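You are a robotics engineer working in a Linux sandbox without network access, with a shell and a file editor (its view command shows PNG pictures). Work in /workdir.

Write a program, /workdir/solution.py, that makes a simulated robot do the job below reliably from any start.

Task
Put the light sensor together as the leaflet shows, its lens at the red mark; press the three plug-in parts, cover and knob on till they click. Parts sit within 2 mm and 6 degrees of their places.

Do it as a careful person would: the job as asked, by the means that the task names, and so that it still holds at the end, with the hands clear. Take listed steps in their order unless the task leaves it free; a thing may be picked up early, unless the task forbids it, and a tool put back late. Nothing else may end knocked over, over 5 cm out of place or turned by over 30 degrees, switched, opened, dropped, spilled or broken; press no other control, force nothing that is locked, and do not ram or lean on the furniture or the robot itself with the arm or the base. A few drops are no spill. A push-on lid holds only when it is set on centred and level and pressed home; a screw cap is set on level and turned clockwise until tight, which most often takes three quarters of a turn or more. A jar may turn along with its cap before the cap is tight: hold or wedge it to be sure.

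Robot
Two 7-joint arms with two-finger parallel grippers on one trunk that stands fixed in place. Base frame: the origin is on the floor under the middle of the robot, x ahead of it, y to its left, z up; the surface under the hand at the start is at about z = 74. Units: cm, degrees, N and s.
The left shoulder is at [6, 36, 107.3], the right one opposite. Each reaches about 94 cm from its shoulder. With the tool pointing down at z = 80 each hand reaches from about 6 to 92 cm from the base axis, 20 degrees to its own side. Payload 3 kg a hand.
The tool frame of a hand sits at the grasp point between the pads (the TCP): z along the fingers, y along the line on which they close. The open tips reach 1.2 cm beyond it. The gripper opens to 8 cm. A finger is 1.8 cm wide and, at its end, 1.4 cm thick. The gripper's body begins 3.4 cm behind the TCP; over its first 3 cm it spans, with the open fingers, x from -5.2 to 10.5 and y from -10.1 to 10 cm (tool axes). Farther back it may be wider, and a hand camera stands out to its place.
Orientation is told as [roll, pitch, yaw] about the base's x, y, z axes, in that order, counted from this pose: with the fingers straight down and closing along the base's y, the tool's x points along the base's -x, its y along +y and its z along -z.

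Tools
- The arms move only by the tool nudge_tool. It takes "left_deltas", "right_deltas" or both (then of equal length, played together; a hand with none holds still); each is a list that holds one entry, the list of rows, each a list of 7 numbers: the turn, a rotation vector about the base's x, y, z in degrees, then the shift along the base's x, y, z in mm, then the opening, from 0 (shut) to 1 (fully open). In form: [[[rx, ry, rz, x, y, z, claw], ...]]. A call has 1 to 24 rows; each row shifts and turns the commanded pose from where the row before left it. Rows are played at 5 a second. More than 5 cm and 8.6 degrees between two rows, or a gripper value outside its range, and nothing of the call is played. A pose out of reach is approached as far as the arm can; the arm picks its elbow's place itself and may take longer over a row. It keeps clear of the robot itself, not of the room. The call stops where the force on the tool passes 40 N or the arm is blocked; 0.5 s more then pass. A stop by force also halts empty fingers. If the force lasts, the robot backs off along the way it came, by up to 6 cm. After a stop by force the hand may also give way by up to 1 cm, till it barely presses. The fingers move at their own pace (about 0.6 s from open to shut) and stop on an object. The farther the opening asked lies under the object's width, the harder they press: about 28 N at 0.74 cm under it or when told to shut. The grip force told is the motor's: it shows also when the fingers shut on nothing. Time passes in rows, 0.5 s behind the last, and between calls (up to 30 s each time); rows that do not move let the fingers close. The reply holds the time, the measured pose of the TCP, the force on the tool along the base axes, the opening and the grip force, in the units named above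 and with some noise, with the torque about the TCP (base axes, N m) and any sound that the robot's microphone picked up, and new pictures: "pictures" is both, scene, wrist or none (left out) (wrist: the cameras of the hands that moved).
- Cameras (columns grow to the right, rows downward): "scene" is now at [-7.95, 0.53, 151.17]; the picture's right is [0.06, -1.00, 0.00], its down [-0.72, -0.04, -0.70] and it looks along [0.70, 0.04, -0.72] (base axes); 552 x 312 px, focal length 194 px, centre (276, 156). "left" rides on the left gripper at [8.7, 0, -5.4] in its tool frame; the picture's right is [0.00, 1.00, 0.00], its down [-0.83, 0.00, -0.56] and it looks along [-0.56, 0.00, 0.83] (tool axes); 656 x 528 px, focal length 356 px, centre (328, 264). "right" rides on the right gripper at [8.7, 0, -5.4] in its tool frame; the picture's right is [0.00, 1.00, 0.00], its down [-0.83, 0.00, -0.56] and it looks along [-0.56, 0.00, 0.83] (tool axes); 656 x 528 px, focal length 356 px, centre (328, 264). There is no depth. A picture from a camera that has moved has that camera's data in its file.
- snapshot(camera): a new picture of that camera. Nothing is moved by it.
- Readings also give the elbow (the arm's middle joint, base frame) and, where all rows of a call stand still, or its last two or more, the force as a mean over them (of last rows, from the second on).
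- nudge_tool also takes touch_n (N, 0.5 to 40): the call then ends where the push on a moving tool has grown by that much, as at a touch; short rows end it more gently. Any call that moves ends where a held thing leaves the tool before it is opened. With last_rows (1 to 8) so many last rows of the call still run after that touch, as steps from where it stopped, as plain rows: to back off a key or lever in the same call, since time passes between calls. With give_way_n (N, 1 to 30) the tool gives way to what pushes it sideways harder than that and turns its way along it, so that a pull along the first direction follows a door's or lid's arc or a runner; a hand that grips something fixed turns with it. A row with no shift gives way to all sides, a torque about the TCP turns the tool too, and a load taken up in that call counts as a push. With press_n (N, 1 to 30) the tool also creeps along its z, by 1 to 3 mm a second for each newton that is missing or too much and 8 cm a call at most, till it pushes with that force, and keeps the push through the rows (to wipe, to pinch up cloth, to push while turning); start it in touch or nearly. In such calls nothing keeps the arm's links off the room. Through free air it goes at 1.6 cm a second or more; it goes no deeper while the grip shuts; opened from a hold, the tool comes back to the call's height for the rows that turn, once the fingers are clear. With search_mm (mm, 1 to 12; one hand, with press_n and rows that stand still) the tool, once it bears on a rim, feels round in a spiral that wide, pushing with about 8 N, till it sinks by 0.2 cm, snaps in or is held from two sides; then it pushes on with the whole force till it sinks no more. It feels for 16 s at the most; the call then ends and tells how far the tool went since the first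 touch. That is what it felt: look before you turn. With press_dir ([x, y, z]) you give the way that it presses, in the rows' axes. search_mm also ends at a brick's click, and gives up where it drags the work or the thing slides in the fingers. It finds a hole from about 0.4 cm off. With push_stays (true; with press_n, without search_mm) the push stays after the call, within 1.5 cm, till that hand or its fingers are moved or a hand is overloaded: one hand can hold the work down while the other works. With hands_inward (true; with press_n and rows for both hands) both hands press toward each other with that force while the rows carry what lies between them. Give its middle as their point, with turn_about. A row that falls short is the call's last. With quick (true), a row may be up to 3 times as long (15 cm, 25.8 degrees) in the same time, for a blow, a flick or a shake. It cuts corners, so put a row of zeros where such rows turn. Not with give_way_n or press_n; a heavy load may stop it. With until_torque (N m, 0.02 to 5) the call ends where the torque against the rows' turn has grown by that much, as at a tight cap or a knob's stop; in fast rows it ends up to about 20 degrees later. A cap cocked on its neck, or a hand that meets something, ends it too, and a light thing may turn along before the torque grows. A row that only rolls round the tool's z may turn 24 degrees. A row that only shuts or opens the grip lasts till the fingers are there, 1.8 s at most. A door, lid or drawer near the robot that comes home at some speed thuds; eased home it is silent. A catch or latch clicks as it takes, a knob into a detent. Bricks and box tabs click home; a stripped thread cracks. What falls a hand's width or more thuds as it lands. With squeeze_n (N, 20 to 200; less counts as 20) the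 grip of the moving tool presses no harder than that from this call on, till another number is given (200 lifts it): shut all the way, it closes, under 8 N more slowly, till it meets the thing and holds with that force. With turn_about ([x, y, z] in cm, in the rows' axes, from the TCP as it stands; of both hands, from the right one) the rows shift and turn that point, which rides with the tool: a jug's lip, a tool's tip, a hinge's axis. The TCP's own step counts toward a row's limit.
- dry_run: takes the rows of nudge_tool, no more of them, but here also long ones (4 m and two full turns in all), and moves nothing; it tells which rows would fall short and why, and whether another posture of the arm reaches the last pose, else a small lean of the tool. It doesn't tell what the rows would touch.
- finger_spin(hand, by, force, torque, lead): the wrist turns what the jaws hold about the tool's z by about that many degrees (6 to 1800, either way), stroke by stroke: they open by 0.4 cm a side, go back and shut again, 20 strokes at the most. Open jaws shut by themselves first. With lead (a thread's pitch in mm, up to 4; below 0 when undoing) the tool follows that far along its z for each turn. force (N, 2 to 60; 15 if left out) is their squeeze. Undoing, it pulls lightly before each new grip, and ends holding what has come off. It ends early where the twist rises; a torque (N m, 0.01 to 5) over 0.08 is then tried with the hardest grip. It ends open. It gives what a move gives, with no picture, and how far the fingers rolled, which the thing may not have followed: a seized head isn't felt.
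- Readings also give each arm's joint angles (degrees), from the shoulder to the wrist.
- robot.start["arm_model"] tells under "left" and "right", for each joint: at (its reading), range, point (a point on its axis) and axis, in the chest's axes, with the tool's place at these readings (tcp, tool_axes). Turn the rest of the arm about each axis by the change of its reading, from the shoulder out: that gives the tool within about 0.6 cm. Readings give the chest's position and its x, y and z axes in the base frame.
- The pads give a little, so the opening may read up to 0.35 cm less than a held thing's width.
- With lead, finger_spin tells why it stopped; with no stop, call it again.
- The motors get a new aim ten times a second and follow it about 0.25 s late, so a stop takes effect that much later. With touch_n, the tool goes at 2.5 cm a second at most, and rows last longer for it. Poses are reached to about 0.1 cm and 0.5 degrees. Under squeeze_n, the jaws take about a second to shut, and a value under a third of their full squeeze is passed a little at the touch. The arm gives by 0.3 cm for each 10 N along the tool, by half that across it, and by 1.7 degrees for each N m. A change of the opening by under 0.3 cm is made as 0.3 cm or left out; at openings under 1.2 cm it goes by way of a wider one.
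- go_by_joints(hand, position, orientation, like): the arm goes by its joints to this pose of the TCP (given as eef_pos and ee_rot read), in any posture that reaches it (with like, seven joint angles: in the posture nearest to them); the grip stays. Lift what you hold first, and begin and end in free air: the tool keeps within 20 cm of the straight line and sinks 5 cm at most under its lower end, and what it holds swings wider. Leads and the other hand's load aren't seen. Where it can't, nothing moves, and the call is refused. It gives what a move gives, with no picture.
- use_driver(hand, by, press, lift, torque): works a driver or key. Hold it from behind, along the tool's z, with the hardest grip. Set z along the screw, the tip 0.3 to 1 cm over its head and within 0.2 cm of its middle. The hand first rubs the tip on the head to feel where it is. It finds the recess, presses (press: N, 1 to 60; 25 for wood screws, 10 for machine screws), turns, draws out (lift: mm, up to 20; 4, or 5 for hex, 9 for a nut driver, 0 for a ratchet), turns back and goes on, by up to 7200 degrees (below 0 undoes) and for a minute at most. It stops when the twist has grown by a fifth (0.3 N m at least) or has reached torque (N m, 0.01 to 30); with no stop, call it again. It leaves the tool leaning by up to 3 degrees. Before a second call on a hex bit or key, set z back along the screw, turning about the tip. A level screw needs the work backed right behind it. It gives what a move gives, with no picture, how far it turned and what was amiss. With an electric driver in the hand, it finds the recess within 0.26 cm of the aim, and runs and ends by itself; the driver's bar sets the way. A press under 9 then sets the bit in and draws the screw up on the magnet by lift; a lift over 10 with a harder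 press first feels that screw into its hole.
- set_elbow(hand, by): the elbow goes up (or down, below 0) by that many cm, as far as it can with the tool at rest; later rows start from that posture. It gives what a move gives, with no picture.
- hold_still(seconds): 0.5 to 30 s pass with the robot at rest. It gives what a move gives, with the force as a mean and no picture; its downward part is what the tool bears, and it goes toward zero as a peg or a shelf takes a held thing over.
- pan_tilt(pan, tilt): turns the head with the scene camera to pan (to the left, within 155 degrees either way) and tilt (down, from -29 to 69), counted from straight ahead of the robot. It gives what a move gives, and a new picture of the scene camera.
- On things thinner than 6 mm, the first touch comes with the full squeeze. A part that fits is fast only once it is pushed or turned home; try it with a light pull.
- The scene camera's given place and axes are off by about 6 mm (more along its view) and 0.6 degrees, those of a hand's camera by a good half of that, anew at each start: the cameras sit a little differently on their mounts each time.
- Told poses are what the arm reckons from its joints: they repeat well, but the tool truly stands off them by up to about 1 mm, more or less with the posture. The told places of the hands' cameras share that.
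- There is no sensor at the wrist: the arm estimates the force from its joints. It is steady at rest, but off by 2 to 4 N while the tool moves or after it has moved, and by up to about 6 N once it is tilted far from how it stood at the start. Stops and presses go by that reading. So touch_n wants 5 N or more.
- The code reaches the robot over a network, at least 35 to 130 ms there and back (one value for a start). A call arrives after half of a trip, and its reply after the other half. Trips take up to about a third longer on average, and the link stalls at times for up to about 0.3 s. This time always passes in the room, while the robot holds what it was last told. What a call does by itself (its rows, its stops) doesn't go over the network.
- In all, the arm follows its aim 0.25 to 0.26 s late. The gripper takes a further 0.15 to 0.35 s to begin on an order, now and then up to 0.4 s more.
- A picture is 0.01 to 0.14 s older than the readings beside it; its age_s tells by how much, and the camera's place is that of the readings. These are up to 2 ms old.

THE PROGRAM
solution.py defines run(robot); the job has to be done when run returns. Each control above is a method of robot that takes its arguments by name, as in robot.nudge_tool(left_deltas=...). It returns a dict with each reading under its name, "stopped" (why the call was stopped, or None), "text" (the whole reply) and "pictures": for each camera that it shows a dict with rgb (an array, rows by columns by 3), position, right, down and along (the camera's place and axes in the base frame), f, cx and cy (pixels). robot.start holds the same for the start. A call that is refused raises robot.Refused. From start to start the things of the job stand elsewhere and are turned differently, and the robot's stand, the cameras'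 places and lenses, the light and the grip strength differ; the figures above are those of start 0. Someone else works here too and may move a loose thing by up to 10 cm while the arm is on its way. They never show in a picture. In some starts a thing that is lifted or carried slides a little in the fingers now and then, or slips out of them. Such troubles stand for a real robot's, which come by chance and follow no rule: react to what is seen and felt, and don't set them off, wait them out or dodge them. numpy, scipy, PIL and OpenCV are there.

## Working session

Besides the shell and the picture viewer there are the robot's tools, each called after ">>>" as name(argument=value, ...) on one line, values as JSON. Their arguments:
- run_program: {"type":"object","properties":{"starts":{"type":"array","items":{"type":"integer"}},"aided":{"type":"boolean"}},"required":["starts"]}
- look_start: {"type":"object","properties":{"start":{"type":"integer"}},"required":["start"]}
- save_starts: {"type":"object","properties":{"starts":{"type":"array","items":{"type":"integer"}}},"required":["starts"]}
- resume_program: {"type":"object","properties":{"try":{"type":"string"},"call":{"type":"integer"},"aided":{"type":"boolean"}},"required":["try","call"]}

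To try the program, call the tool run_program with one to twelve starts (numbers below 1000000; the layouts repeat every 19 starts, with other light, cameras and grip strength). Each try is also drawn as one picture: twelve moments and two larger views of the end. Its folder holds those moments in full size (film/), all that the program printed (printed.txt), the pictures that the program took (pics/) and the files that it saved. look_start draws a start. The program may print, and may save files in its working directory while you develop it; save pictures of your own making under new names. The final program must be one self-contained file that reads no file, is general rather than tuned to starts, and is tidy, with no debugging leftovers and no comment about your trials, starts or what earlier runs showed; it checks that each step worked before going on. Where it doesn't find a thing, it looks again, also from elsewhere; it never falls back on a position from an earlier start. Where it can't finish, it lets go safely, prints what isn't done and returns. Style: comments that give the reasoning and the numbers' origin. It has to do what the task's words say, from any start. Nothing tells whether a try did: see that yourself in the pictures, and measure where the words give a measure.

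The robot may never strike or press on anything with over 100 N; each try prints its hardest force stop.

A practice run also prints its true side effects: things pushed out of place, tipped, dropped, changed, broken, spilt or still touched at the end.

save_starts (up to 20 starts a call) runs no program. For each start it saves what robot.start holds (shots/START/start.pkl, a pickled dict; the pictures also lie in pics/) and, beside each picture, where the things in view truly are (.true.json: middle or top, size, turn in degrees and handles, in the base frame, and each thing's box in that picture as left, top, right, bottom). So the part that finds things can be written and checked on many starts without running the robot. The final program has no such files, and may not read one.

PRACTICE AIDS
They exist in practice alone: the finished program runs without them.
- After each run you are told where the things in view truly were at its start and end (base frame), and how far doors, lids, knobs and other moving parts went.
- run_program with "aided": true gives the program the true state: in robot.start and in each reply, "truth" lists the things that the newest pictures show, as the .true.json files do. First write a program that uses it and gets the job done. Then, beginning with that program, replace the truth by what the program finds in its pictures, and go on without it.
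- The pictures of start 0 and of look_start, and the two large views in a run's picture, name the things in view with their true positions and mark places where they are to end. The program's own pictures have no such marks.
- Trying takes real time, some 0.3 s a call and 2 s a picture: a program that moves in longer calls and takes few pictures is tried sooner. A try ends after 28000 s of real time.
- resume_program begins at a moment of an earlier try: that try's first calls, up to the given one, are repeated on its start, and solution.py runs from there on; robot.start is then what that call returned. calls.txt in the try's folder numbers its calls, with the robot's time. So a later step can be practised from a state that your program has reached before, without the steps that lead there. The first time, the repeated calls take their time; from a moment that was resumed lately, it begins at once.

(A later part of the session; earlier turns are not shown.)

View /workdir/dev/o.png

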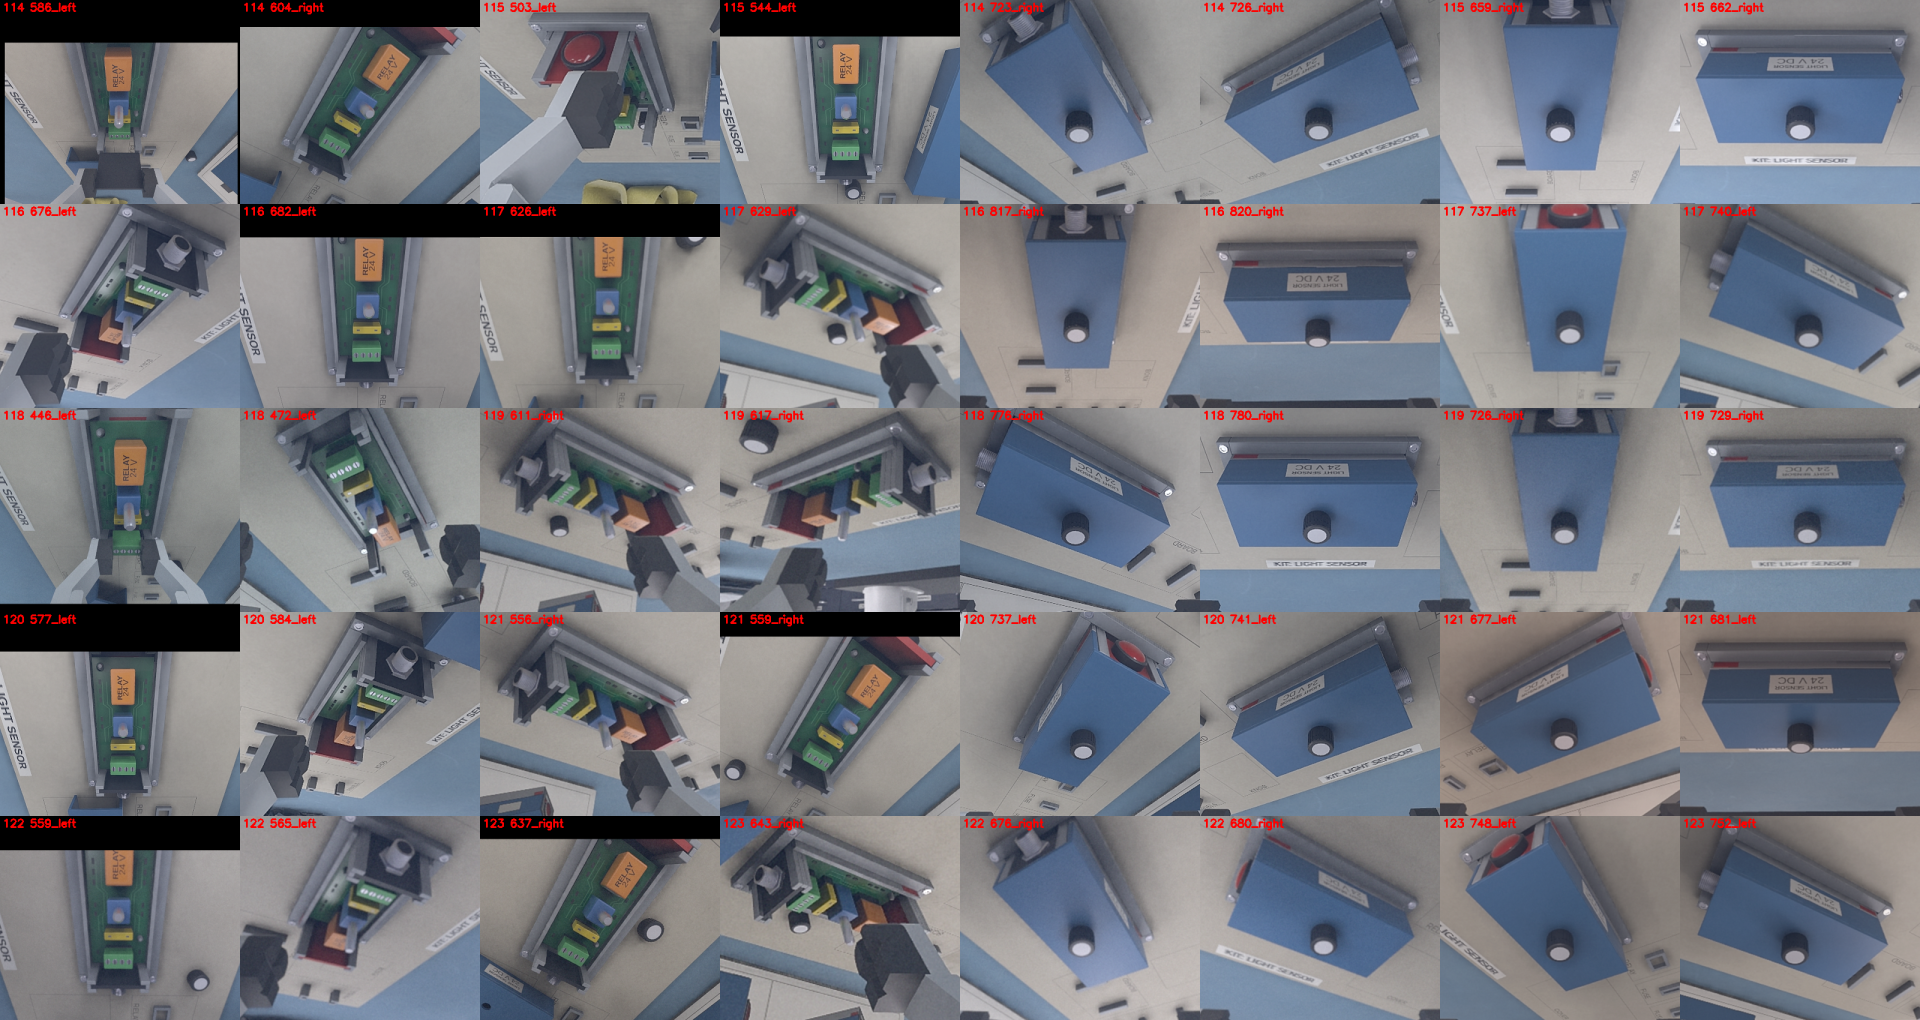

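>>> run_program(starts=[124,125,126,127,128,129,130,131,132,133])

```text
start 124: the program ran to its end; ended at 1058 s after 658 calls; force stops 0; side effects: none; picture: runs/028_start124/film.png
truly, at the start (base frame, cm): lens panel middle [70.5, 6.6, 75.2], turned 84.0 degrees; socket panel middle [61.1, 4.9, 75.7], turned 53.0 degrees; circuit board middle [73.6, -6.9, 76.9], turned -87.0 degrees; relay middle [62.6, 8.6, 75.5], turned -60.0 degrees; blade fuse middle [66.5, -16.1, 75.1], turned -77.0 degrees; terminal plug middle [71.4, -17.7, 75.3], turned -89.0 degrees; sensor cover middle [60.6, -23.0, 76.1], turned 96.0 degrees; trimmer knob middle [74.6, 1.5, 75.4], turned 168.0 degrees; yellow cloth middle [56.6, -53.0, 75.7], its own corners [[66.7, -50.4, 74.8], [64.6, -58.5, 74.1], [51.4, -56.5, 74.1], [51.7, -42.9, 74.1]], 29% lying open; sensor base middle [64.0, -6.0, 76.7], turned -90.0 degrees; sensor kit board middle [64.0, -6.0, 75.1], turned -90.0 degrees; grey t-shirt middle [60.7, 41.7, 78.4], its own corners (two of the hem, then the upper outer ends) [[61.6, 32.3, 74.4], [58.8, 42.7, 74.2], [73.6, 33.6, 75.2], [54.8, 34.8, 74.1]], the middle of its top edge [64.0, 52.7, 74.4], 12% lying open
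truly, at the end (base frame, cm): lens panel middle [64.0, -0.7, 76.8], turned -90.0 degrees; circuit board middle [64.0, -6.1, 77.7], turned -90.0 degrees; sensor cover middle [64.0, -6.0, 77.6], turned 90.0 degrees; trimmer knob middle [64.0, -6.1, 79.7], turned 153.0 degrees; grey t-shirt middle [60.7, 41.7, 78.4], its own corners (two of the hem, then the upper outer ends) [[61.6, 32.3, 74.4], [58.8, 42.7, 74.2], [73.6, 33.6, 75.2], [54.8, 34.8, 74.1]], the middle of its top edge [64.0, 52.7, 74.4], 12% lying open; yellow cloth middle [56.6, -53.0, 75.7], its own corners [[66.7, -50.4, 74.8], [64.6, -58.5, 74.1], [51.4, -56.5, 74.1], [51.7, -42.9, 74.1]], 29% lying open; folded grey t-shirt middle [45.4, 68.1, 76.9], turned -89.0 degrees; folded grey t-shirt middle [45.9, 68.7, 75.0], turned -91.0 degrees
board: in its place
relay: in its place, with a click
fuse: in its place, with a click
plug: in its place, with a click
lens panel: in its place
socket panel: in its place
cover: in its place, with a click
knob: in its place, with a click

start 125: the program ran to its end; ended at 1320 s after 793 calls; force stops 0; side effects: none; picture: runs/028_start125/film.png
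truly, at the start (base frame, cm): lens panel middle [74.3, 16.7, 75.2], turned 7.0 degrees; socket panel middle [78.1, 14.4, 75.7], turned -2.0 degrees; circuit board middle [65.3, 12.1, 76.9], turned -161.0 degrees; relay middle [74.2, 3.1, 75.5], turned -21.0 degrees; blade fuse middle [78.5, -22.8, 75.1], turned 37.0 degrees; terminal plug middle [78.3, -2.7, 75.3], turned 2.0 degrees; sensor cover middle [64.3, -21.2, 76.1], turned -103.0 degrees; trimmer knob middle [78.4, -14.1, 75.4], turned -177.0 degrees; yellow cloth middle [61.6, -47.9, 75.7], its own corners [[71.7, -45.4, 74.8], [69.6, -53.4, 74.1], [56.4, -51.5, 74.1], [56.7, -37.9, 74.1]], 29% lying open; sensor base middle [69.0, -1.0, 76.7], turned -90.0 degrees; sensor kit board middle [69.0, -1.0, 75.1], turned -90.0 degrees; grey t-shirt middle [65.7, 46.7, 78.4], its own corners (two of the hem, then the upper outer ends) [[66.6, 37.3, 74.4], [63.8, 47.8, 74.2], [78.6, 38.7, 75.2], [59.7, 39.8, 74.1]], the middle of its top edge [68.9, 57.8, 74.4], 12% lying open; sensor leaflet middle [92.9, -6.9, 87.3], turned -86.0 degrees
truly, at the end (base frame, cm): socket panel middle [69.1, -6.6, 76.8], turned -90.0 degrees; sensor cover middle [69.1, -0.9, 77.6], turned -90.0 degrees; grey t-shirt middle [65.7, 46.7, 78.4], its own corners (two of the hem, then the upper outer ends) [[66.6, 37.3, 74.4], [63.8, 47.8, 74.2], [78.6, 38.7, 75.2], [59.7, 39.8, 74.1]], the middle of its top edge [68.9, 57.8, 74.4], 12% lying open; yellow cloth middle [61.6, -47.9, 75.7], its own corners [[71.7, -45.4, 74.8], [69.6, -53.4, 74.1], [56.4, -51.5, 74.1], [56.7, -37.9, 74.1]], 29% lying open; folded grey t-shirt middle [50.3, 73.1, 76.9], turned -89.0 degrees; folded grey t-shirt middle [50.9, 73.8, 75.0], turned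 -91.0 degrees
board: in its place
relay: in its place, with a click
fuse: the fuse isn't where it was thought to be
fuse: in its place, with a click
plug: the right arm can't reach there
plug: the right arm can't reach there
plug: stopped in row 5 (left hand): the held thing left the tool; the commanded pose is now the measured one
plug: in its place, with a click
lens panel: in its place
socket panel: in its place
cover: in its place, with a click
knob: in its place, with a click

start 126: the program ran to its end; ended at 1174 s after 711 calls; force stops 0; side effects: none; picture: runs/028_start126/film.png
truly, at the start (base frame, cm): lens panel middle [76.7, 10.0, 75.2], turned 60.0 degrees; socket panel middle [65.0, 23.8, 76.5], turned -90.0 degrees; circuit board middle [75.0, 18.4, 77.6], turned -144.0 degrees; relay middle [67.0, 13.7, 75.5], turned 3.0 degrees; blade fuse middle [75.5, -2.3, 75.1], turned 138.0 degrees; terminal plug middle [81.7, -4.2, 74.5], turned -30.0 degrees; sensor cover middle [64.8, -15.9, 76.1], turned -146.0 degrees; trimmer knob middle [71.8, -6.3, 75.4], turned 124.0 degrees; grey t-shirt middle [65.7, 51.7, 78.4], its own corners (two of the hem, then the upper outer ends) [[66.5, 42.3, 74.4], [63.8, 52.8, 74.2], [78.6, 43.7, 75.2], [59.7, 44.8, 74.1]], the middle of its top edge [68.9, 62.8, 74.4], 12% lying open; yellow cloth middle [61.6, -42.9, 75.7], its own corners [[71.7, -40.4, 74.8], [69.6, -48.4, 74.1], [56.4, -46.5, 74.1], [56.7, -32.9, 74.1]], 29% lying open; sensor base middle [69.0, 4.0, 76.7], turned -90.0 degrees; sensor kit board middle [69.0, 4.0, 75.1], turned -90.0 degrees
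truly, at the end (base frame, cm): lens panel middle [69.1, 9.4, 76.8], turned -90.0 degrees; socket panel middle [69.1, -1.6, 76.8], turned -90.0 degrees; circuit board middle [69.1, 4.1, 77.7], turned -90.0 degrees; relay middle [69.1, 6.6, 77.0], turned 90.0 degrees; blade fuse middle [69.1, 2.6, 76.8], turned -90.0 degrees; terminal plug middle [69.1, 0.8, 76.9], turned 89.0 degrees; sensor cover middle [69.1, 4.1, 77.6], turned -90.0 degrees; trimmer knob middle [69.1, 4.1, 79.7], turned 152.0 degrees; grey t-shirt middle [65.7, 51.7, 78.4], its own corners (two of the hem, then the upper outer ends) [[66.5, 42.3, 74.4], [63.8, 52.8, 74.2], [78.6, 43.7, 75.2], [59.7, 44.8, 74.1]], the middle of its top edge [68.9, 62.8, 74.4], 12% lying open; yellow cloth middle [61.6, -42.9, 75.7], its own corners [[71.7, -40.4, 74.8], [69.6, -48.4, 74.1], [56.4, -46.5, 74.1], [56.7, -32.9, 74.1]], 29% lying open; folded grey t-shirt middle [50.3, 78.1, 76.9], turned -89.0 degrees; folded grey t-shirt middle [50.9, 78.8, 75.0], turned -91.0 degrees
board: in its place
relay: in its place, with a click
fuse: the fuse has moved
fuse: the fuse isn't where it was thought to be
fuse: in its place, with a click
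plug: in its place, with a click
lens panel: in its place
socket panel: in its place
cover: in its place, with a click
knob: in its place, with a click

start 127: the program ran to its end; ended at 998 s after 616 calls; force stops 0; side effects: none; picture: runs/028_start127/film.png
truly, at the start (base frame, cm): lens panel middle [78.5, 19.9, 76.5], turned -90.0 degrees; socket panel middle [71.1, 12.6, 75.7], turned -50.0 degrees; circuit board middle [78.5, 11.5, 77.7], turned -90.0 degrees; relay middle [81.1, -17.1, 75.5], turned -88.0 degrees; blade fuse middle [84.5, 8.3, 75.1], turned -16.0 degrees; terminal plug middle [76.1, -20.4, 75.3], turned -70.0 degrees; sensor cover middle [72.6, -14.0, 76.1], turned -15.0 degrees; trimmer knob middle [79.8, -5.8, 75.4], turned -124.0 degrees; grey t-shirt middle [70.7, 46.7, 78.4], its own corners (two of the hem, then the upper outer ends) [[71.6, 37.3, 74.4], [68.8, 47.7, 74.2], [83.6, 38.6, 75.2], [64.8, 39.8, 74.1]], the middle of its top edge [74.0, 57.7, 74.4], 12% lying open; sensor base middle [74.0, -1.0, 76.7], turned -90.0 degrees; sensor kit board middle [74.0, -1.0, 75.1], turned -90.0 degrees; yellow cloth middle [66.6, -48.0, 75.7], its own corners [[76.7, -45.4, 74.8], [74.6, -53.5, 74.1], [61.4, -51.5, 74.1], [61.7, -37.9, 74.1]], 29% lying open
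truly, at the end (base frame, cm): socket panel middle [74.1, -6.6, 76.8], turned -90.0 degrees; circuit board middle [74.1, -0.9, 77.7], turned -90.0 degrees; relay middle [74.1, 1.5, 77.0], turned 90.0 degrees; blade fuse middle [74.1, -2.5, 76.8], turned 91.0 degrees; terminal plug middle [74.1, -4.2, 76.9], turned -90.0 degrees; sensor cover middle [74.1, -1.0, 77.6], turned 90.0 degrees; trimmer knob middle [74.1, -0.9, 79.7], turned -148.0 degrees; grey t-shirt middle [70.7, 46.7, 78.4], its own corners (two of the hem, then the upper outer ends) [[71.6, 37.3, 74.4], [68.8, 47.7, 74.2], [83.6, 38.6, 75.2], [64.8, 39.8, 74.1]], the middle of its top edge [74.0, 57.7, 74.4], 12% lying open; yellow cloth middle [66.6, -48.0, 75.7], its own corners [[76.7, -45.4, 74.8], [74.6, -53.5, 74.1], [61.4, -51.5, 74.1], [61.7, -37.9, 74.1]], 29% lying open; folded grey t-shirt middle [55.4, 73.1, 76.9], turned -89.0 degrees; folded grey t-shirt middle [55.9, 73.7, 75.0], turned -91.0 degrees
board: in its place
relay: in its place, with a click
fuse: in its place, with a click
plug: in its place, with a click
lens panel: in its place
socket panel: the left arm can't reach there
socket panel: in its place
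cover: in its place, with a click
knob: in its place, with a click

start 128: the program ran to its end; ended at 1343 s after 830 calls; force stops 0; side effects: none; picture: runs/028_start128/film.png
truly, at the start (base frame, cm): lens panel middle [70.4, -2.2, 75.2], turned -140.0 degrees; socket panel middle [65.1, 13.8, 75.7], turned 23.0 degrees; circuit board middle [72.7, 14.5, 77.3], turned 174.0 degrees; relay middle [74.8, -12.0, 75.5], turned -142.0 degrees; blade fuse middle [69.6, -13.7, 75.1], turned -164.0 degrees; terminal plug middle [73.0, -15.5, 75.3], turned -79.0 degrees; sensor cover middle [59.6, -21.9, 76.1], turned -176.0 degrees; trimmer knob middle [69.7, 6.9, 75.4], turned 101.0 degrees; sensor base middle [64.0, -1.0, 76.7], turned -90.0 degrees; sensor kit board middle [64.0, -1.0, 75.1], turned -90.0 degrees; yellow cloth middle [56.6, -48.0, 75.7], its own corners [[66.7, -45.4, 74.8], [64.6, -53.5, 74.1], [51.4, -51.5, 74.1], [51.7, -37.9, 74.1]], 29% lying open; sensor leaflet middle [88.9, 1.1, 87.3], turned -92.0 degrees; grey t-shirt middle [60.7, 46.7, 78.4], its own corners (two of the hem, then the upper outer ends) [[61.6, 37.3, 74.4], [58.8, 47.7, 74.2], [73.6, 38.6, 75.2], [54.8, 39.8, 74.1]], the middle of its top edge [64.0, 57.7, 74.4], 12% lying open
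truly, at the end (base frame, cm): socket panel middle [64.1, -6.7, 76.8], turned -90.0 degrees; sensor cover middle [64.1, -1.0, 77.6], turned -90.0 degrees; trimmer knob middle [64.1, -1.1, 79.7], turned 59.0 degrees; grey t-shirt middle [60.7, 46.7, 78.4], its own corners (two of the hem, then the upper outer ends) [[61.6, 37.3, 74.4], [58.8, 47.7, 74.2], [73.6, 38.6, 75.2], [54.8, 39.8, 74.1]], the middle of its top edge [64.0, 57.7, 74.4], 12% lying open; yellow cloth middle [56.6, -48.0, 75.7], its own corners [[66.7, -45.4, 74.8], [64.6, -53.5, 74.1], [51.4, -51.5, 74.1], [51.7, -37.9, 74.1]], 29% lying open; folded grey t-shirt middle [45.4, 73.1, 76.9], turned -89.0 degrees; folded grey t-shirt middle [45.9, 73.7, 75.0], turned -91.0 degrees
board: in its place
relay: stopped in row 6 (left hand): the held thing left the tool; the commanded pose is now the measured one
relay: the relay isn't where it was thought to be
relay: in its place, with a click
fuse: in its place, with a click
plug: stopped in row 21 (right hand): the held thing left the tool; the commanded pose is now the measured one
plug: the plug isn't where it was thought to be
plug: in its place, with a click
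lens panel: in its place
socket panel: in its place
cover: in its place, with a click
knob: in its place, with a click

start 129: the program ran to its end; ended at 1141 s after 712 calls; force stops 0; side effects: none; picture: runs/028_start129/film.png
truly, at the start (base frame, cm): lens panel middle [79.7, -0.1, 75.2], turned -176.0 degrees; socket panel middle [65.0, 23.8, 76.5], turned -90.0 degrees; circuit board middle [68.2, 16.4, 76.9], turned 1.0 degrees; relay middle [82.0, 13.7, 74.7], turned -77.0 degrees; blade fuse middle [79.2, -5.2, 75.1], turned -80.0 degrees; terminal plug middle [79.7, 5.0, 75.3], turned -8.0 degrees; sensor cover middle [65.4, -12.1, 76.1], turned -116.0 degrees; trimmer knob middle [63.8, 11.3, 75.4], turned -166.0 degrees; yellow cloth middle [61.6, -42.9, 75.7], its own corners [[71.7, -40.4, 74.8], [69.6, -48.4, 74.1], [56.4, -46.5, 74.1], [56.7, -32.9, 74.1]], 29% lying open; sensor base middle [69.0, 4.0, 76.7], turned -90.0 degrees; sensor kit board middle [69.0, 4.0, 75.1], turned -90.0 degrees; grey t-shirt middle [65.7, 51.7, 78.4], its own corners (two of the hem, then the upper outer ends) [[66.5, 42.3, 74.4], [63.8, 52.8, 74.2], [78.6, 43.7, 75.2], [59.7, 44.8, 74.1]], the middle of its top edge [68.9, 62.8, 74.4], 12% lying open
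truly, at the end (base frame, cm): lens panel middle [69.0, 9.4, 76.8], turned -90.0 degrees; circuit board middle [69.0, 4.1, 77.7], turned -90.0 degrees; sensor cover middle [69.0, 4.0, 77.6], turned -90.0 degrees; trimmer knob middle [69.0, 4.1, 79.7], turned -95.0 degrees; grey t-shirt middle [65.7, 51.7, 78.4], its own corners (two of the hem, then the upper outer ends) [[66.5, 42.3, 74.4], [63.8, 52.8, 74.2], [78.6, 43.7, 75.2], [59.7, 44.8, 74.1]], the middle of its top edge [68.9, 62.8, 74.4], 12% lying open; yellow cloth middle [61.6, -42.9, 75.7], its own corners [[71.7, -40.4, 74.8], [69.6, -48.4, 74.1], [56.4, -46.5, 74.1], [56.7, -32.9, 74.1]], 29% lying open; folded grey t-shirt middle [50.3, 78.1, 76.9], turned -89.0 degrees; folded grey t-shirt middle [50.9, 78.8, 75.0], turned -91.0 degrees
board: in its place
relay: in its place, with a click
fuse: in its place, with a click
plug: in its place, with a click
lens panel: in its place
socket panel: in its place
cover: in its place, with a click
knob: in its place, with a click

start 130: the program ran to its end; ended at 1150 s after 712 calls; force stops 0; side effects: none; picture: runs/028_start130/film.png
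truly, at the start (base frame, cm): lens panel middle [63.7, 6.3, 75.2], turned 3.0 degrees; socket panel middle [79.4, 14.7, 75.7], turned -18.0 degrees; circuit board middle [73.5, 16.5, 77.7], turned -90.0 degrees; relay middle [66.6, -6.9, 75.5], turned 104.0 degrees; blade fuse middle [73.8, -2.8, 75.1], turned 52.0 degrees; terminal plug middle [81.2, 0.8, 74.9], turned 16.0 degrees; sensor cover middle [65.9, -16.6, 76.1], turned 71.0 degrees; trimmer knob middle [75.2, 9.1, 75.4], turned -73.0 degrees; grey t-shirt middle [65.7, 51.7, 78.4], its own corners (two of the hem, then the upper outer ends) [[66.5, 42.3, 74.4], [63.8, 52.8, 74.2], [78.6, 43.7, 75.2], [59.7, 44.8, 74.1]], the middle of its top edge [68.9, 62.8, 74.4], 12% lying open; yellow cloth middle [61.6, -42.9, 75.7], its own corners [[71.7, -40.4, 74.8], [69.6, -48.4, 74.1], [56.4, -46.5, 74.1], [56.7, -32.9, 74.1]], 29% lying open; sensor base middle [69.0, 4.0, 76.7], turned -90.0 degrees; sensor kit board middle [69.0, 4.0, 75.1], turned -90.0 degrees
truly, at the end (base frame, cm): socket panel middle [69.1, -1.6, 76.8], turned -90.0 degrees; sensor cover middle [69.1, 4.0, 77.6], turned 90.0 degrees; trimmer knob middle [69.0, 4.0, 79.7], turned 178.0 degrees; grey t-shirt middle [65.7, 51.7, 78.4], its own corners (two of the hem, then the upper outer ends) [[66.5, 42.3, 74.4], [63.8, 52.8, 74.2], [78.6, 43.7, 75.2], [59.7, 44.8, 74.1]], the middle of its top edge [68.9, 62.8, 74.4], 12% lying open; yellow cloth middle [61.6, -42.9, 75.7], its own corners [[71.7, -40.4, 74.8], [69.6, -48.4, 74.1], [56.4, -46.5, 74.1], [56.7, -32.9, 74.1]], 29% lying open; folded grey t-shirt middle [50.3, 78.1, 76.9], turned -89.0 degrees; folded grey t-shirt middle [50.9, 78.8, 75.0], turned -91.0 degrees
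board: in its place
relay: in its place, with a click
fuse: in its place, with a click
plug: in its place, with a click
lens panel: in its place
socket panel: in its place
cover: in its place, with a click
knob: in its place, with a click

start 131: the program ran to its end; ended at 2765 s after 1678 calls; force stops 0; side effects: none; picture: runs/028_start131/film.png
truly, at the start (base frame, cm): lens panel middle [73.9, 8.3, 75.2], turned -178.0 degrees; socket panel middle [71.5, -3.4, 75.7], turned -61.0 degrees; circuit board middle [65.3, 16.6, 77.4], turned -117.0 degrees; relay middle [71.2, -6.8, 75.5], turned 127.0 degrees; blade fuse middle [73.3, -14.2, 75.1], turned 177.0 degrees; terminal plug middle [76.3, -12.8, 74.5], turned -160.0 degrees; sensor cover middle [59.9, -9.9, 76.1], turned -129.0 degrees; trimmer knob middle [58.8, 22.5, 75.4], turned 11.0 degrees; grey t-shirt middle [60.7, 51.7, 78.4], its own corners (two of the hem, then the upper outer ends) [[61.5, 42.3, 74.4], [58.8, 52.8, 74.2], [73.6, 43.7, 75.2], [54.7, 44.8, 74.1]], the middle of its top edge [63.9, 62.8, 74.4], 12% lying open; sensor base middle [64.0, 4.0, 76.7], turned -90.0 degrees; yellow cloth middle [56.6, -42.9, 75.7], its own corners [[66.7, -40.4, 74.8], [64.6, -48.4, 74.1], [51.4, -46.5, 74.1], [51.7, -32.9, 74.1]], 29% lying open; sensor kit board middle [64.0, 4.0, 75.1], turned -90.0 degrees
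truly, at the end (base frame, cm): lens panel middle [73.9, 8.3, 75.2], turned -178.0 degrees; socket panel middle [71.4, -3.4, 75.7], turned -61.0 degrees; circuit board middle [45.9, 4.2, 76.1], turned -121.0 degrees; blade fuse middle [73.3, -14.2, 75.1], turned 177.0 degrees; terminal plug middle [76.3, -12.8, 74.5], turned -160.0 degrees; sensor cover middle [59.9, -10.0, 76.1], turned -129.0 degrees; grey t-shirt middle [60.7, 51.7, 78.4], its own corners (two of the hem, then the upper outer ends) [[61.5, 42.3, 74.4], [58.8, 52.8, 74.2], [73.6, 43.7, 75.2], [54.7, 44.8, 74.1]], the middle of its top edge [63.9, 62.8, 74.4], 12% lying open; yellow cloth middle [56.6, -42.9, 75.7], its own corners [[66.7, -40.4, 74.8], [64.6, -48.4, 74.1], [51.4, -46.5, 74.1], [51.7, -32.9, 74.1]], 29% lying open; folded grey t-shirt middle [45.3, 78.1, 76.9], turned -89.0 degrees; folded grey t-shirt middle [45.9, 78.8, 75.0], turned -91.0 degrees
board: the board doesn't go in
board: the board doesn't go in
board: the board doesn't go in
board: the board doesn't go in
board: the board doesn't go in
board: the board doesn't go in
board: the board doesn't go in
board: the board doesn't go in
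board: the board doesn't go in
board: the board doesn't go in
board: the board doesn't go in
board: the board doesn't go in
board: the board doesn't go in
board: the board doesn't go in
board: the board doesn't go in
board: the board doesn't go in
board: the board doesn't go in
board: the board doesn't go in
board: the board doesn't go in
board: the board doesn't go in
board: the board doesn't go in
board: the board doesn't go in
board: the board doesn't go in
board: the board doesn't go in
Not done: board, relay, fuse, plug, lens panel, socket panel, cover, knob

start 132: the program ran to its end; ended at 1475 s after 872 calls; force stops 0; side effects: none; picture: runs/028_start132/film.png
truly, at the start (base frame, cm): lens panel middle [62.1, 15.9, 75.2], turned 32.0 degrees; socket panel middle [78.6, 19.7, 75.0], turned -177.0 degrees; circuit board middle [68.5, 11.5, 77.7], turned -90.0 degrees; relay middle [71.9, 0.4, 75.5], turned -47.0 degrees; blade fuse middle [72.1, -15.5, 75.1], turned -78.0 degrees; terminal plug middle [68.4, -9.1, 75.3], turned -11.0 degrees; sensor cover middle [59.1, -19.5, 76.1], turned 94.0 degrees; trimmer knob middle [61.8, 7.9, 75.4], turned 169.0 degrees; grey t-shirt middle [60.7, 46.7, 78.4], its own corners (two of the hem, then the upper outer ends) [[61.6, 37.3, 74.4], [58.8, 47.8, 74.2], [73.6, 38.7, 75.2], [54.7, 39.8, 74.1]], the middle of its top edge [63.9, 57.8, 74.4], 12% lying open; yellow cloth middle [56.6, -47.9, 75.7], its own corners [[66.7, -45.4, 74.8], [64.6, -53.4, 74.1], [51.4, -51.5, 74.1], [51.7, -37.9, 74.1]], 29% lying open; sensor base middle [64.0, -1.0, 76.7], turned -90.0 degrees; sensor kit board middle [64.0, -1.0, 75.1], turned -90.0 degrees; sensor leaflet middle [90.6, 3.5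, 87.3], turned -87.0 degrees
truly, at the end (base frame, cm): lens panel middle [64.0, 4.3, 76.8], turned -90.0 degrees; circuit board middle [64.1, -0.9, 77.7], turned -90.0 degrees; sensor cover middle [64.1, -1.0, 77.6], turned 90.0 degrees; trimmer knob middle [64.1, -0.9, 79.7], turned -113.0 degrees; grey t-shirt middle [60.7, 46.7, 78.4], its own corners (two of the hem, then the upper outer ends) [[61.6, 37.3, 74.4], [58.8, 47.8, 74.2], [73.6, 38.7, 75.2], [54.7, 39.8, 74.1]], the middle of its top edge [63.9, 57.8, 74.4], 12% lying open; yellow cloth middle [56.6, -47.9, 75.7], its own corners [[66.7, -45.4, 74.8], [64.6, -53.4, 74.1], [51.4, -51.5, 74.1], [51.7, -37.9, 74.1]], 29% lying open; folded grey t-shirt middle [45.3, 73.1, 76.9], turned -89.0 degrees; folded grey t-shirt middle [45.9, 73.8, 75.0], turned -91.0 degrees
board: in its place
relay: stopped in row 4 (left hand): the held thing left the tool; the commanded pose is now the measured one
relay: the relay isn't where it was thought to be
relay: in its place, with a click
fuse: in its place, with a click
plug: in its place, with a click
lens panel: in its place
socket panel: the socket panel has moved
socket panel: the socket panel has moved
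socket panel: in its place
cover: in its place, with a click
knob: in its place, with a click

start 133: the program ran to its end; ended at 1147 s after 721 calls; force stops 0; side effects: none; picture: runs/028_start133/film.png
truly, at the start (base frame, cm): lens panel middle [79.0, -3.2, 75.2], turned 179.0 degrees; socket panel middle [69.6, 17.8, 75.7], turned -12.0 degrees; circuit board middle [73.5, 11.5, 77.7], turned -90.0 degrees; relay middle [76.1, 3.7, 75.5], turned 68.0 degrees; blade fuse middle [79.1, -8.7, 75.1], turned -117.0 degrees; terminal plug middle [73.9, -14.5, 75.3], turned -165.0 degrees; sensor cover middle [64.5, -16.0, 76.1], turned -88.0 degrees; trimmer knob middle [80.9, -13.6, 74.6], turned 179.0 degrees; yellow cloth middle [61.6, -47.9, 75.7], its own corners [[71.7, -45.4, 74.8], [69.6, -53.4, 74.1], [56.4, -51.5, 74.1], [56.7, -37.9, 74.1]], 29% lying open; grey t-shirt middle [65.7, 46.7, 78.4], its own corners (two of the hem, then the upper outer ends) [[66.6, 37.3, 74.4], [63.8, 47.8, 74.2], [78.6, 38.7, 75.2], [59.7, 39.8, 74.1]], the middle of its top edge [68.9, 57.8, 74.4], 12% lying open; sensor base middle [69.0, -1.0, 76.7], turned -90.0 degrees; sensor kit board middle [69.0, -1.0, 75.1], turned -90.0 degrees
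truly, at the end (base frame, cm): socket panel middle [69.1, -6.6, 76.8], turned -90.0 degrees; circuit board middle [69.0, -1.0, 77.7], turned -90.0 degrees; sensor cover middle [69.1, -1.0, 77.6], turned -90.0 degrees; trimmer knob middle [69.0, -1.0, 79.7], turned -163.0 degrees; grey t-shirt middle [65.7, 46.7, 78.4], its own corners (two of the hem, then the upper outer ends) [[66.6, 37.3, 74.4], [63.8, 47.8, 74.2], [78.6, 38.7, 75.2], [59.7, 39.8, 74.1]], the middle of its top edge [68.9, 57.8, 74.4], 12% lying open; yellow cloth middle [61.6, -47.9, 75.7], its own corners [[71.7, -45.4, 74.8], [69.6, -53.4, 74.1], [56.4, -51.5, 74.1], [56.7, -37.9, 74.1]], 29% lying open; folded grey t-shirt middle [50.3, 73.1, 76.9], turned -89.0 degrees; folded grey t-shirt middle [50.9, 73.8, 75.0], turned -91.0 degrees
board: in its place
relay: in its place, with a click
fuse: in its place, with a click
plug: in its place, with a click
lens panel: in its place
socket panel: in its place
cover: stopped in row 5 (right hand): the held thing left the tool; the commanded pose is now the measured one
cover: the cover isn't where it was thought to be
cover: in its place, with a click
knob: in its place, with a click
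```

```bash
cd /workdir && ls runs/028_start131 && head -120 runs/028_start131/calls.txt | cut -c1-200; ls runs/028_start131/pics | wc -l
```

```text
calls.txt
film
film.png
pics
printed.txt
solution.py
1 0.2 s dry_run
2 3.4 s nudge_tool
3 3.5 s dry_run
4 6.8 s nudge_tool
5 7.8 s nudge_tool
6 7.9 s dry_run
7 11.3 s nudge_tool
8 12.3 s nudge_tool
9 12.4 s dry_run
10 16.0 s nudge_tool
11 17.0 s nudge_tool
12 17.1 s dry_run
13 20.9 s nudge_tool
14 21.8 s nudge_tool
15 21.9 s dry_run
16 27.3 s nudge_tool
17 28.7 s nudge_tool
18 30.1 s go_by_joints
19 30.3 s dry_run
20 34.2 s nudge_tool
21 35.2 s nudge_tool
22 35.3 s dry_run
23 38.6 s nudge_tool
24 39.7 s nudge_tool
25 39.8 s dry_run
26 43.4 s nudge_tool
27 44.3 s nudge_tool
28 44.5 s dry_run
29 48.2 s nudge_tool
30 49.2 s nudge_tool
31 70.0 s dry_run
32 75.4 s nudge_tool
33 76.7 s nudge_tool
34 77.1 s dry_run
35 80.7 s nudge_tool
36 81.7 s nudge_tool
37 81.9 s dry_run
38 86.7 s nudge_tool
39 87.7 s nudge_tool
40 87.9 s dry_run
41 91.7 s nudge_tool
42 92.7 s nudge_tool
43 94.7 s dry_run
44 98.1 s nudge_tool
45 99.0 s nudge_tool
46 101.1 s nudge_tool
47 101.8 s nudge_tool
48 102.6 s nudge_tool
49 103.4 s nudge_tool
50 104.1 s nudge_tool
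51 104.9 s nudge_tool
52 105.6 s nudge_tool
53 106.4 s nudge_tool
54 111.8 s nudge_tool
55 113.5 s nudge_tool
56 114.9 s nudge_tool
57 115.9 s nudge_tool
58 116.3 s dry_run
59 118.4 s nudge_tool
60 119.4 s nudge_tool
61 121.5 s nudge_tool
62 122.5 s nudge_tool
63 123.6 s nudge_tool
64 124.3 s nudge_tool
65 125.1 s nudge_tool
66 125.8 s nudge_tool
67 126.6 s nudge_tool
68 127.5 s nudge_tool
69 128.3 s nudge_tool
70 131.1 s nudge_tool
71 132.6 s nudge_tool
72 134.2 s nudge_tool
73 134.5 s dry_run
74 139.7 s nudge_tool
75 140.6 s nudge_tool
76 141.0 s dry_run
77 145.9 s nudge_tool
78 146.9 s nudge_tool
79 147.2 s dry_run
80 151.4 s nudge_tool
81 152.4 s nudge_tool
82 158.8 s dry_run
83 163.8 s nudge_tool
84 164.7 s nudge_tool
85 166.8 s nudge_tool
86 167.6 s nudge_tool
87 168.3 s nudge_tool
88 169.1 s nudge_tool
89 169.8 s nudge_tool
90 170.6 s nudge_tool
91 171.4 s nudge_tool
92 172.1 s nudge_tool
93 177.5 s nudge_tool
94 179.2 s nudge_tool
95 181.6 s nudge_tool
96 182.6 s nudge_tool
97 183.0 s dry_run
98 184.8 s nudge_tool
99 185.7 s nudge_tool
100 188.0 s nudge_tool
101 188.8 s nudge_tool
102 189.6 s nudge_tool
103 190.3 s nudge_tool
104 191.1 s nudge_tool
105 191.8 s nudge_tool
106 192.7 s nudge_tool
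107 193.7 s nudge_tool
108 194.8 s nudge_tool
109 195.6 s nudge_tool
110 197.3 s nudge_tool
111 198.1 s nudge_tool
112 198.8 s nudge_tool
113 199.6 s nudge_tool
114 200.3 s nudge_tool
115 201.1 s nudge_tool
116 201.9 s nudge_tool
117 202.6 s nudge_tool
118 203.6 s nudge_tool
119 204.6 s nudge_tool
120 205.4 s nudge_tool
396
```

View /workdir/runs/028_start131/film.png

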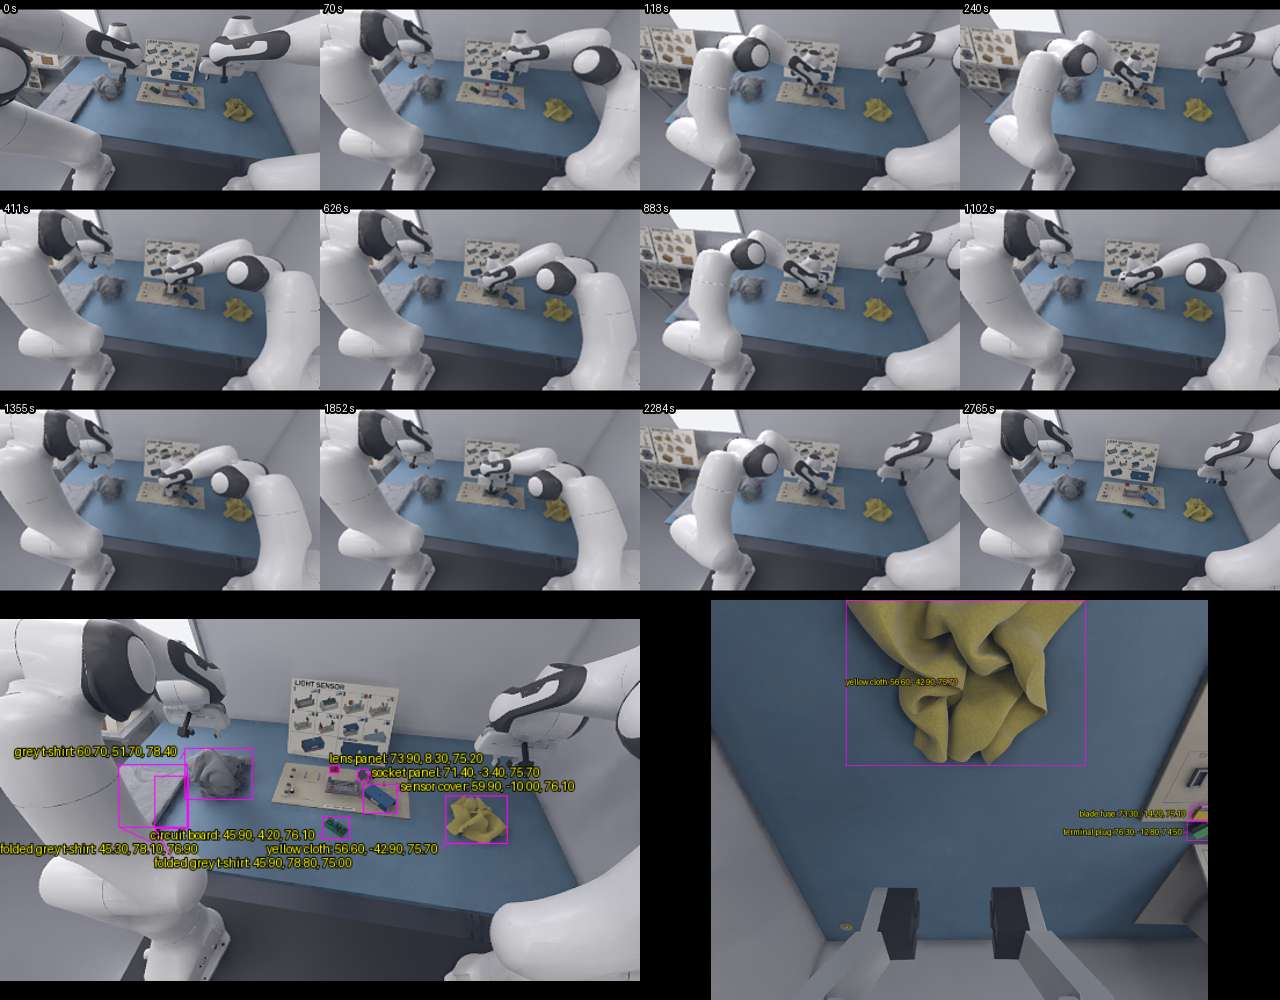

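```bash
cd /workdir && cat dev/p.py; ls runs/028_start131/pics | grep png | head -70 | tr '\n' ' '; cat runs/028_start131/printed.txt | head
```

```text
# p.py RUN n n n : the program's own pictures side by side
import sys, glob, cv2, numpy as np
ims=[]
for n in sys.argv[2:]:
    f=glob.glob(f'/workdir/runs/{sys.argv[1]}/pics/{int(n):03d}_*.png')[0]; im=cv2.resize(cv2.imread(f),(525,422),interpolation=cv2.INTER_AREA)
    im=(255*(im/255)**.8).astype(np.uint8); cv2.putText(im,f.split('/')[-1][:-4],(5,20),0,.7,(0,0,255),2); ims.append(im)
while len(ims)%3 and len(ims)>3: ims.append(ims[0]*0)
cv2.imwrite('/workdir/dev/o.png',np.vstack([np.hstack(ims[i:i+3]) for i in range(0,len(ims),3)]))
000_left.png 000_right.png 000_scene.png 006_left.png 009_left.png 013_left.png 017_left.png 026_right.png 029_right.png 033_right.png 037_right.png 046_left.png 050_left.png 054_left.png 058_left.png 072_left.png 076_left.png 078_left.png 094_left.png 097_left.png 1007_left.png 1010_left.png 1018_left.png 101_left.png 1035_left.png 1048_left.png 105_left.png 1060_left.png 1068_left.png 1073_left.png 1076_left.png 1082_right.png 1094_right.png 1097_right.png 1105_right.png 1115_right.png 1134_right.png 1141_right.png 1144_right.png 1152_right.png 1168_right.png 1183_right.png 1196_right.png 119_left.png 1204_right.png 1207_right.png 1210_right.png 1213_right.png 1225_right.png 1228_right.png 122_left.png 1233_right.png 1250_right.png 1268_right.png 1280_right.png 1283_right.png 1291_right.png 1307_right.png 131_left.png 1326_right.png 1334_right.png 1342_right.png 1345_right.png 1348_right.png 1354_left.png 1366_left.png 1369_left.png 1377_left.png 1390_left.png 1402_left.png board: the board doesn't go in
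board: the board doesn't go in
board: the board doesn't go in
board: the board doesn't go in
board: the board doesn't go in
board: the board doesn't go in
board: the board doesn't go in
board: the board doesn't go in
board: the board doesn't go in
board: the board doesn't go in
```

```bash
cd /workdir && python dev/p.py 028_start131 9 13 17 29 33 37 76 94 97
```

```text
(no output)
```

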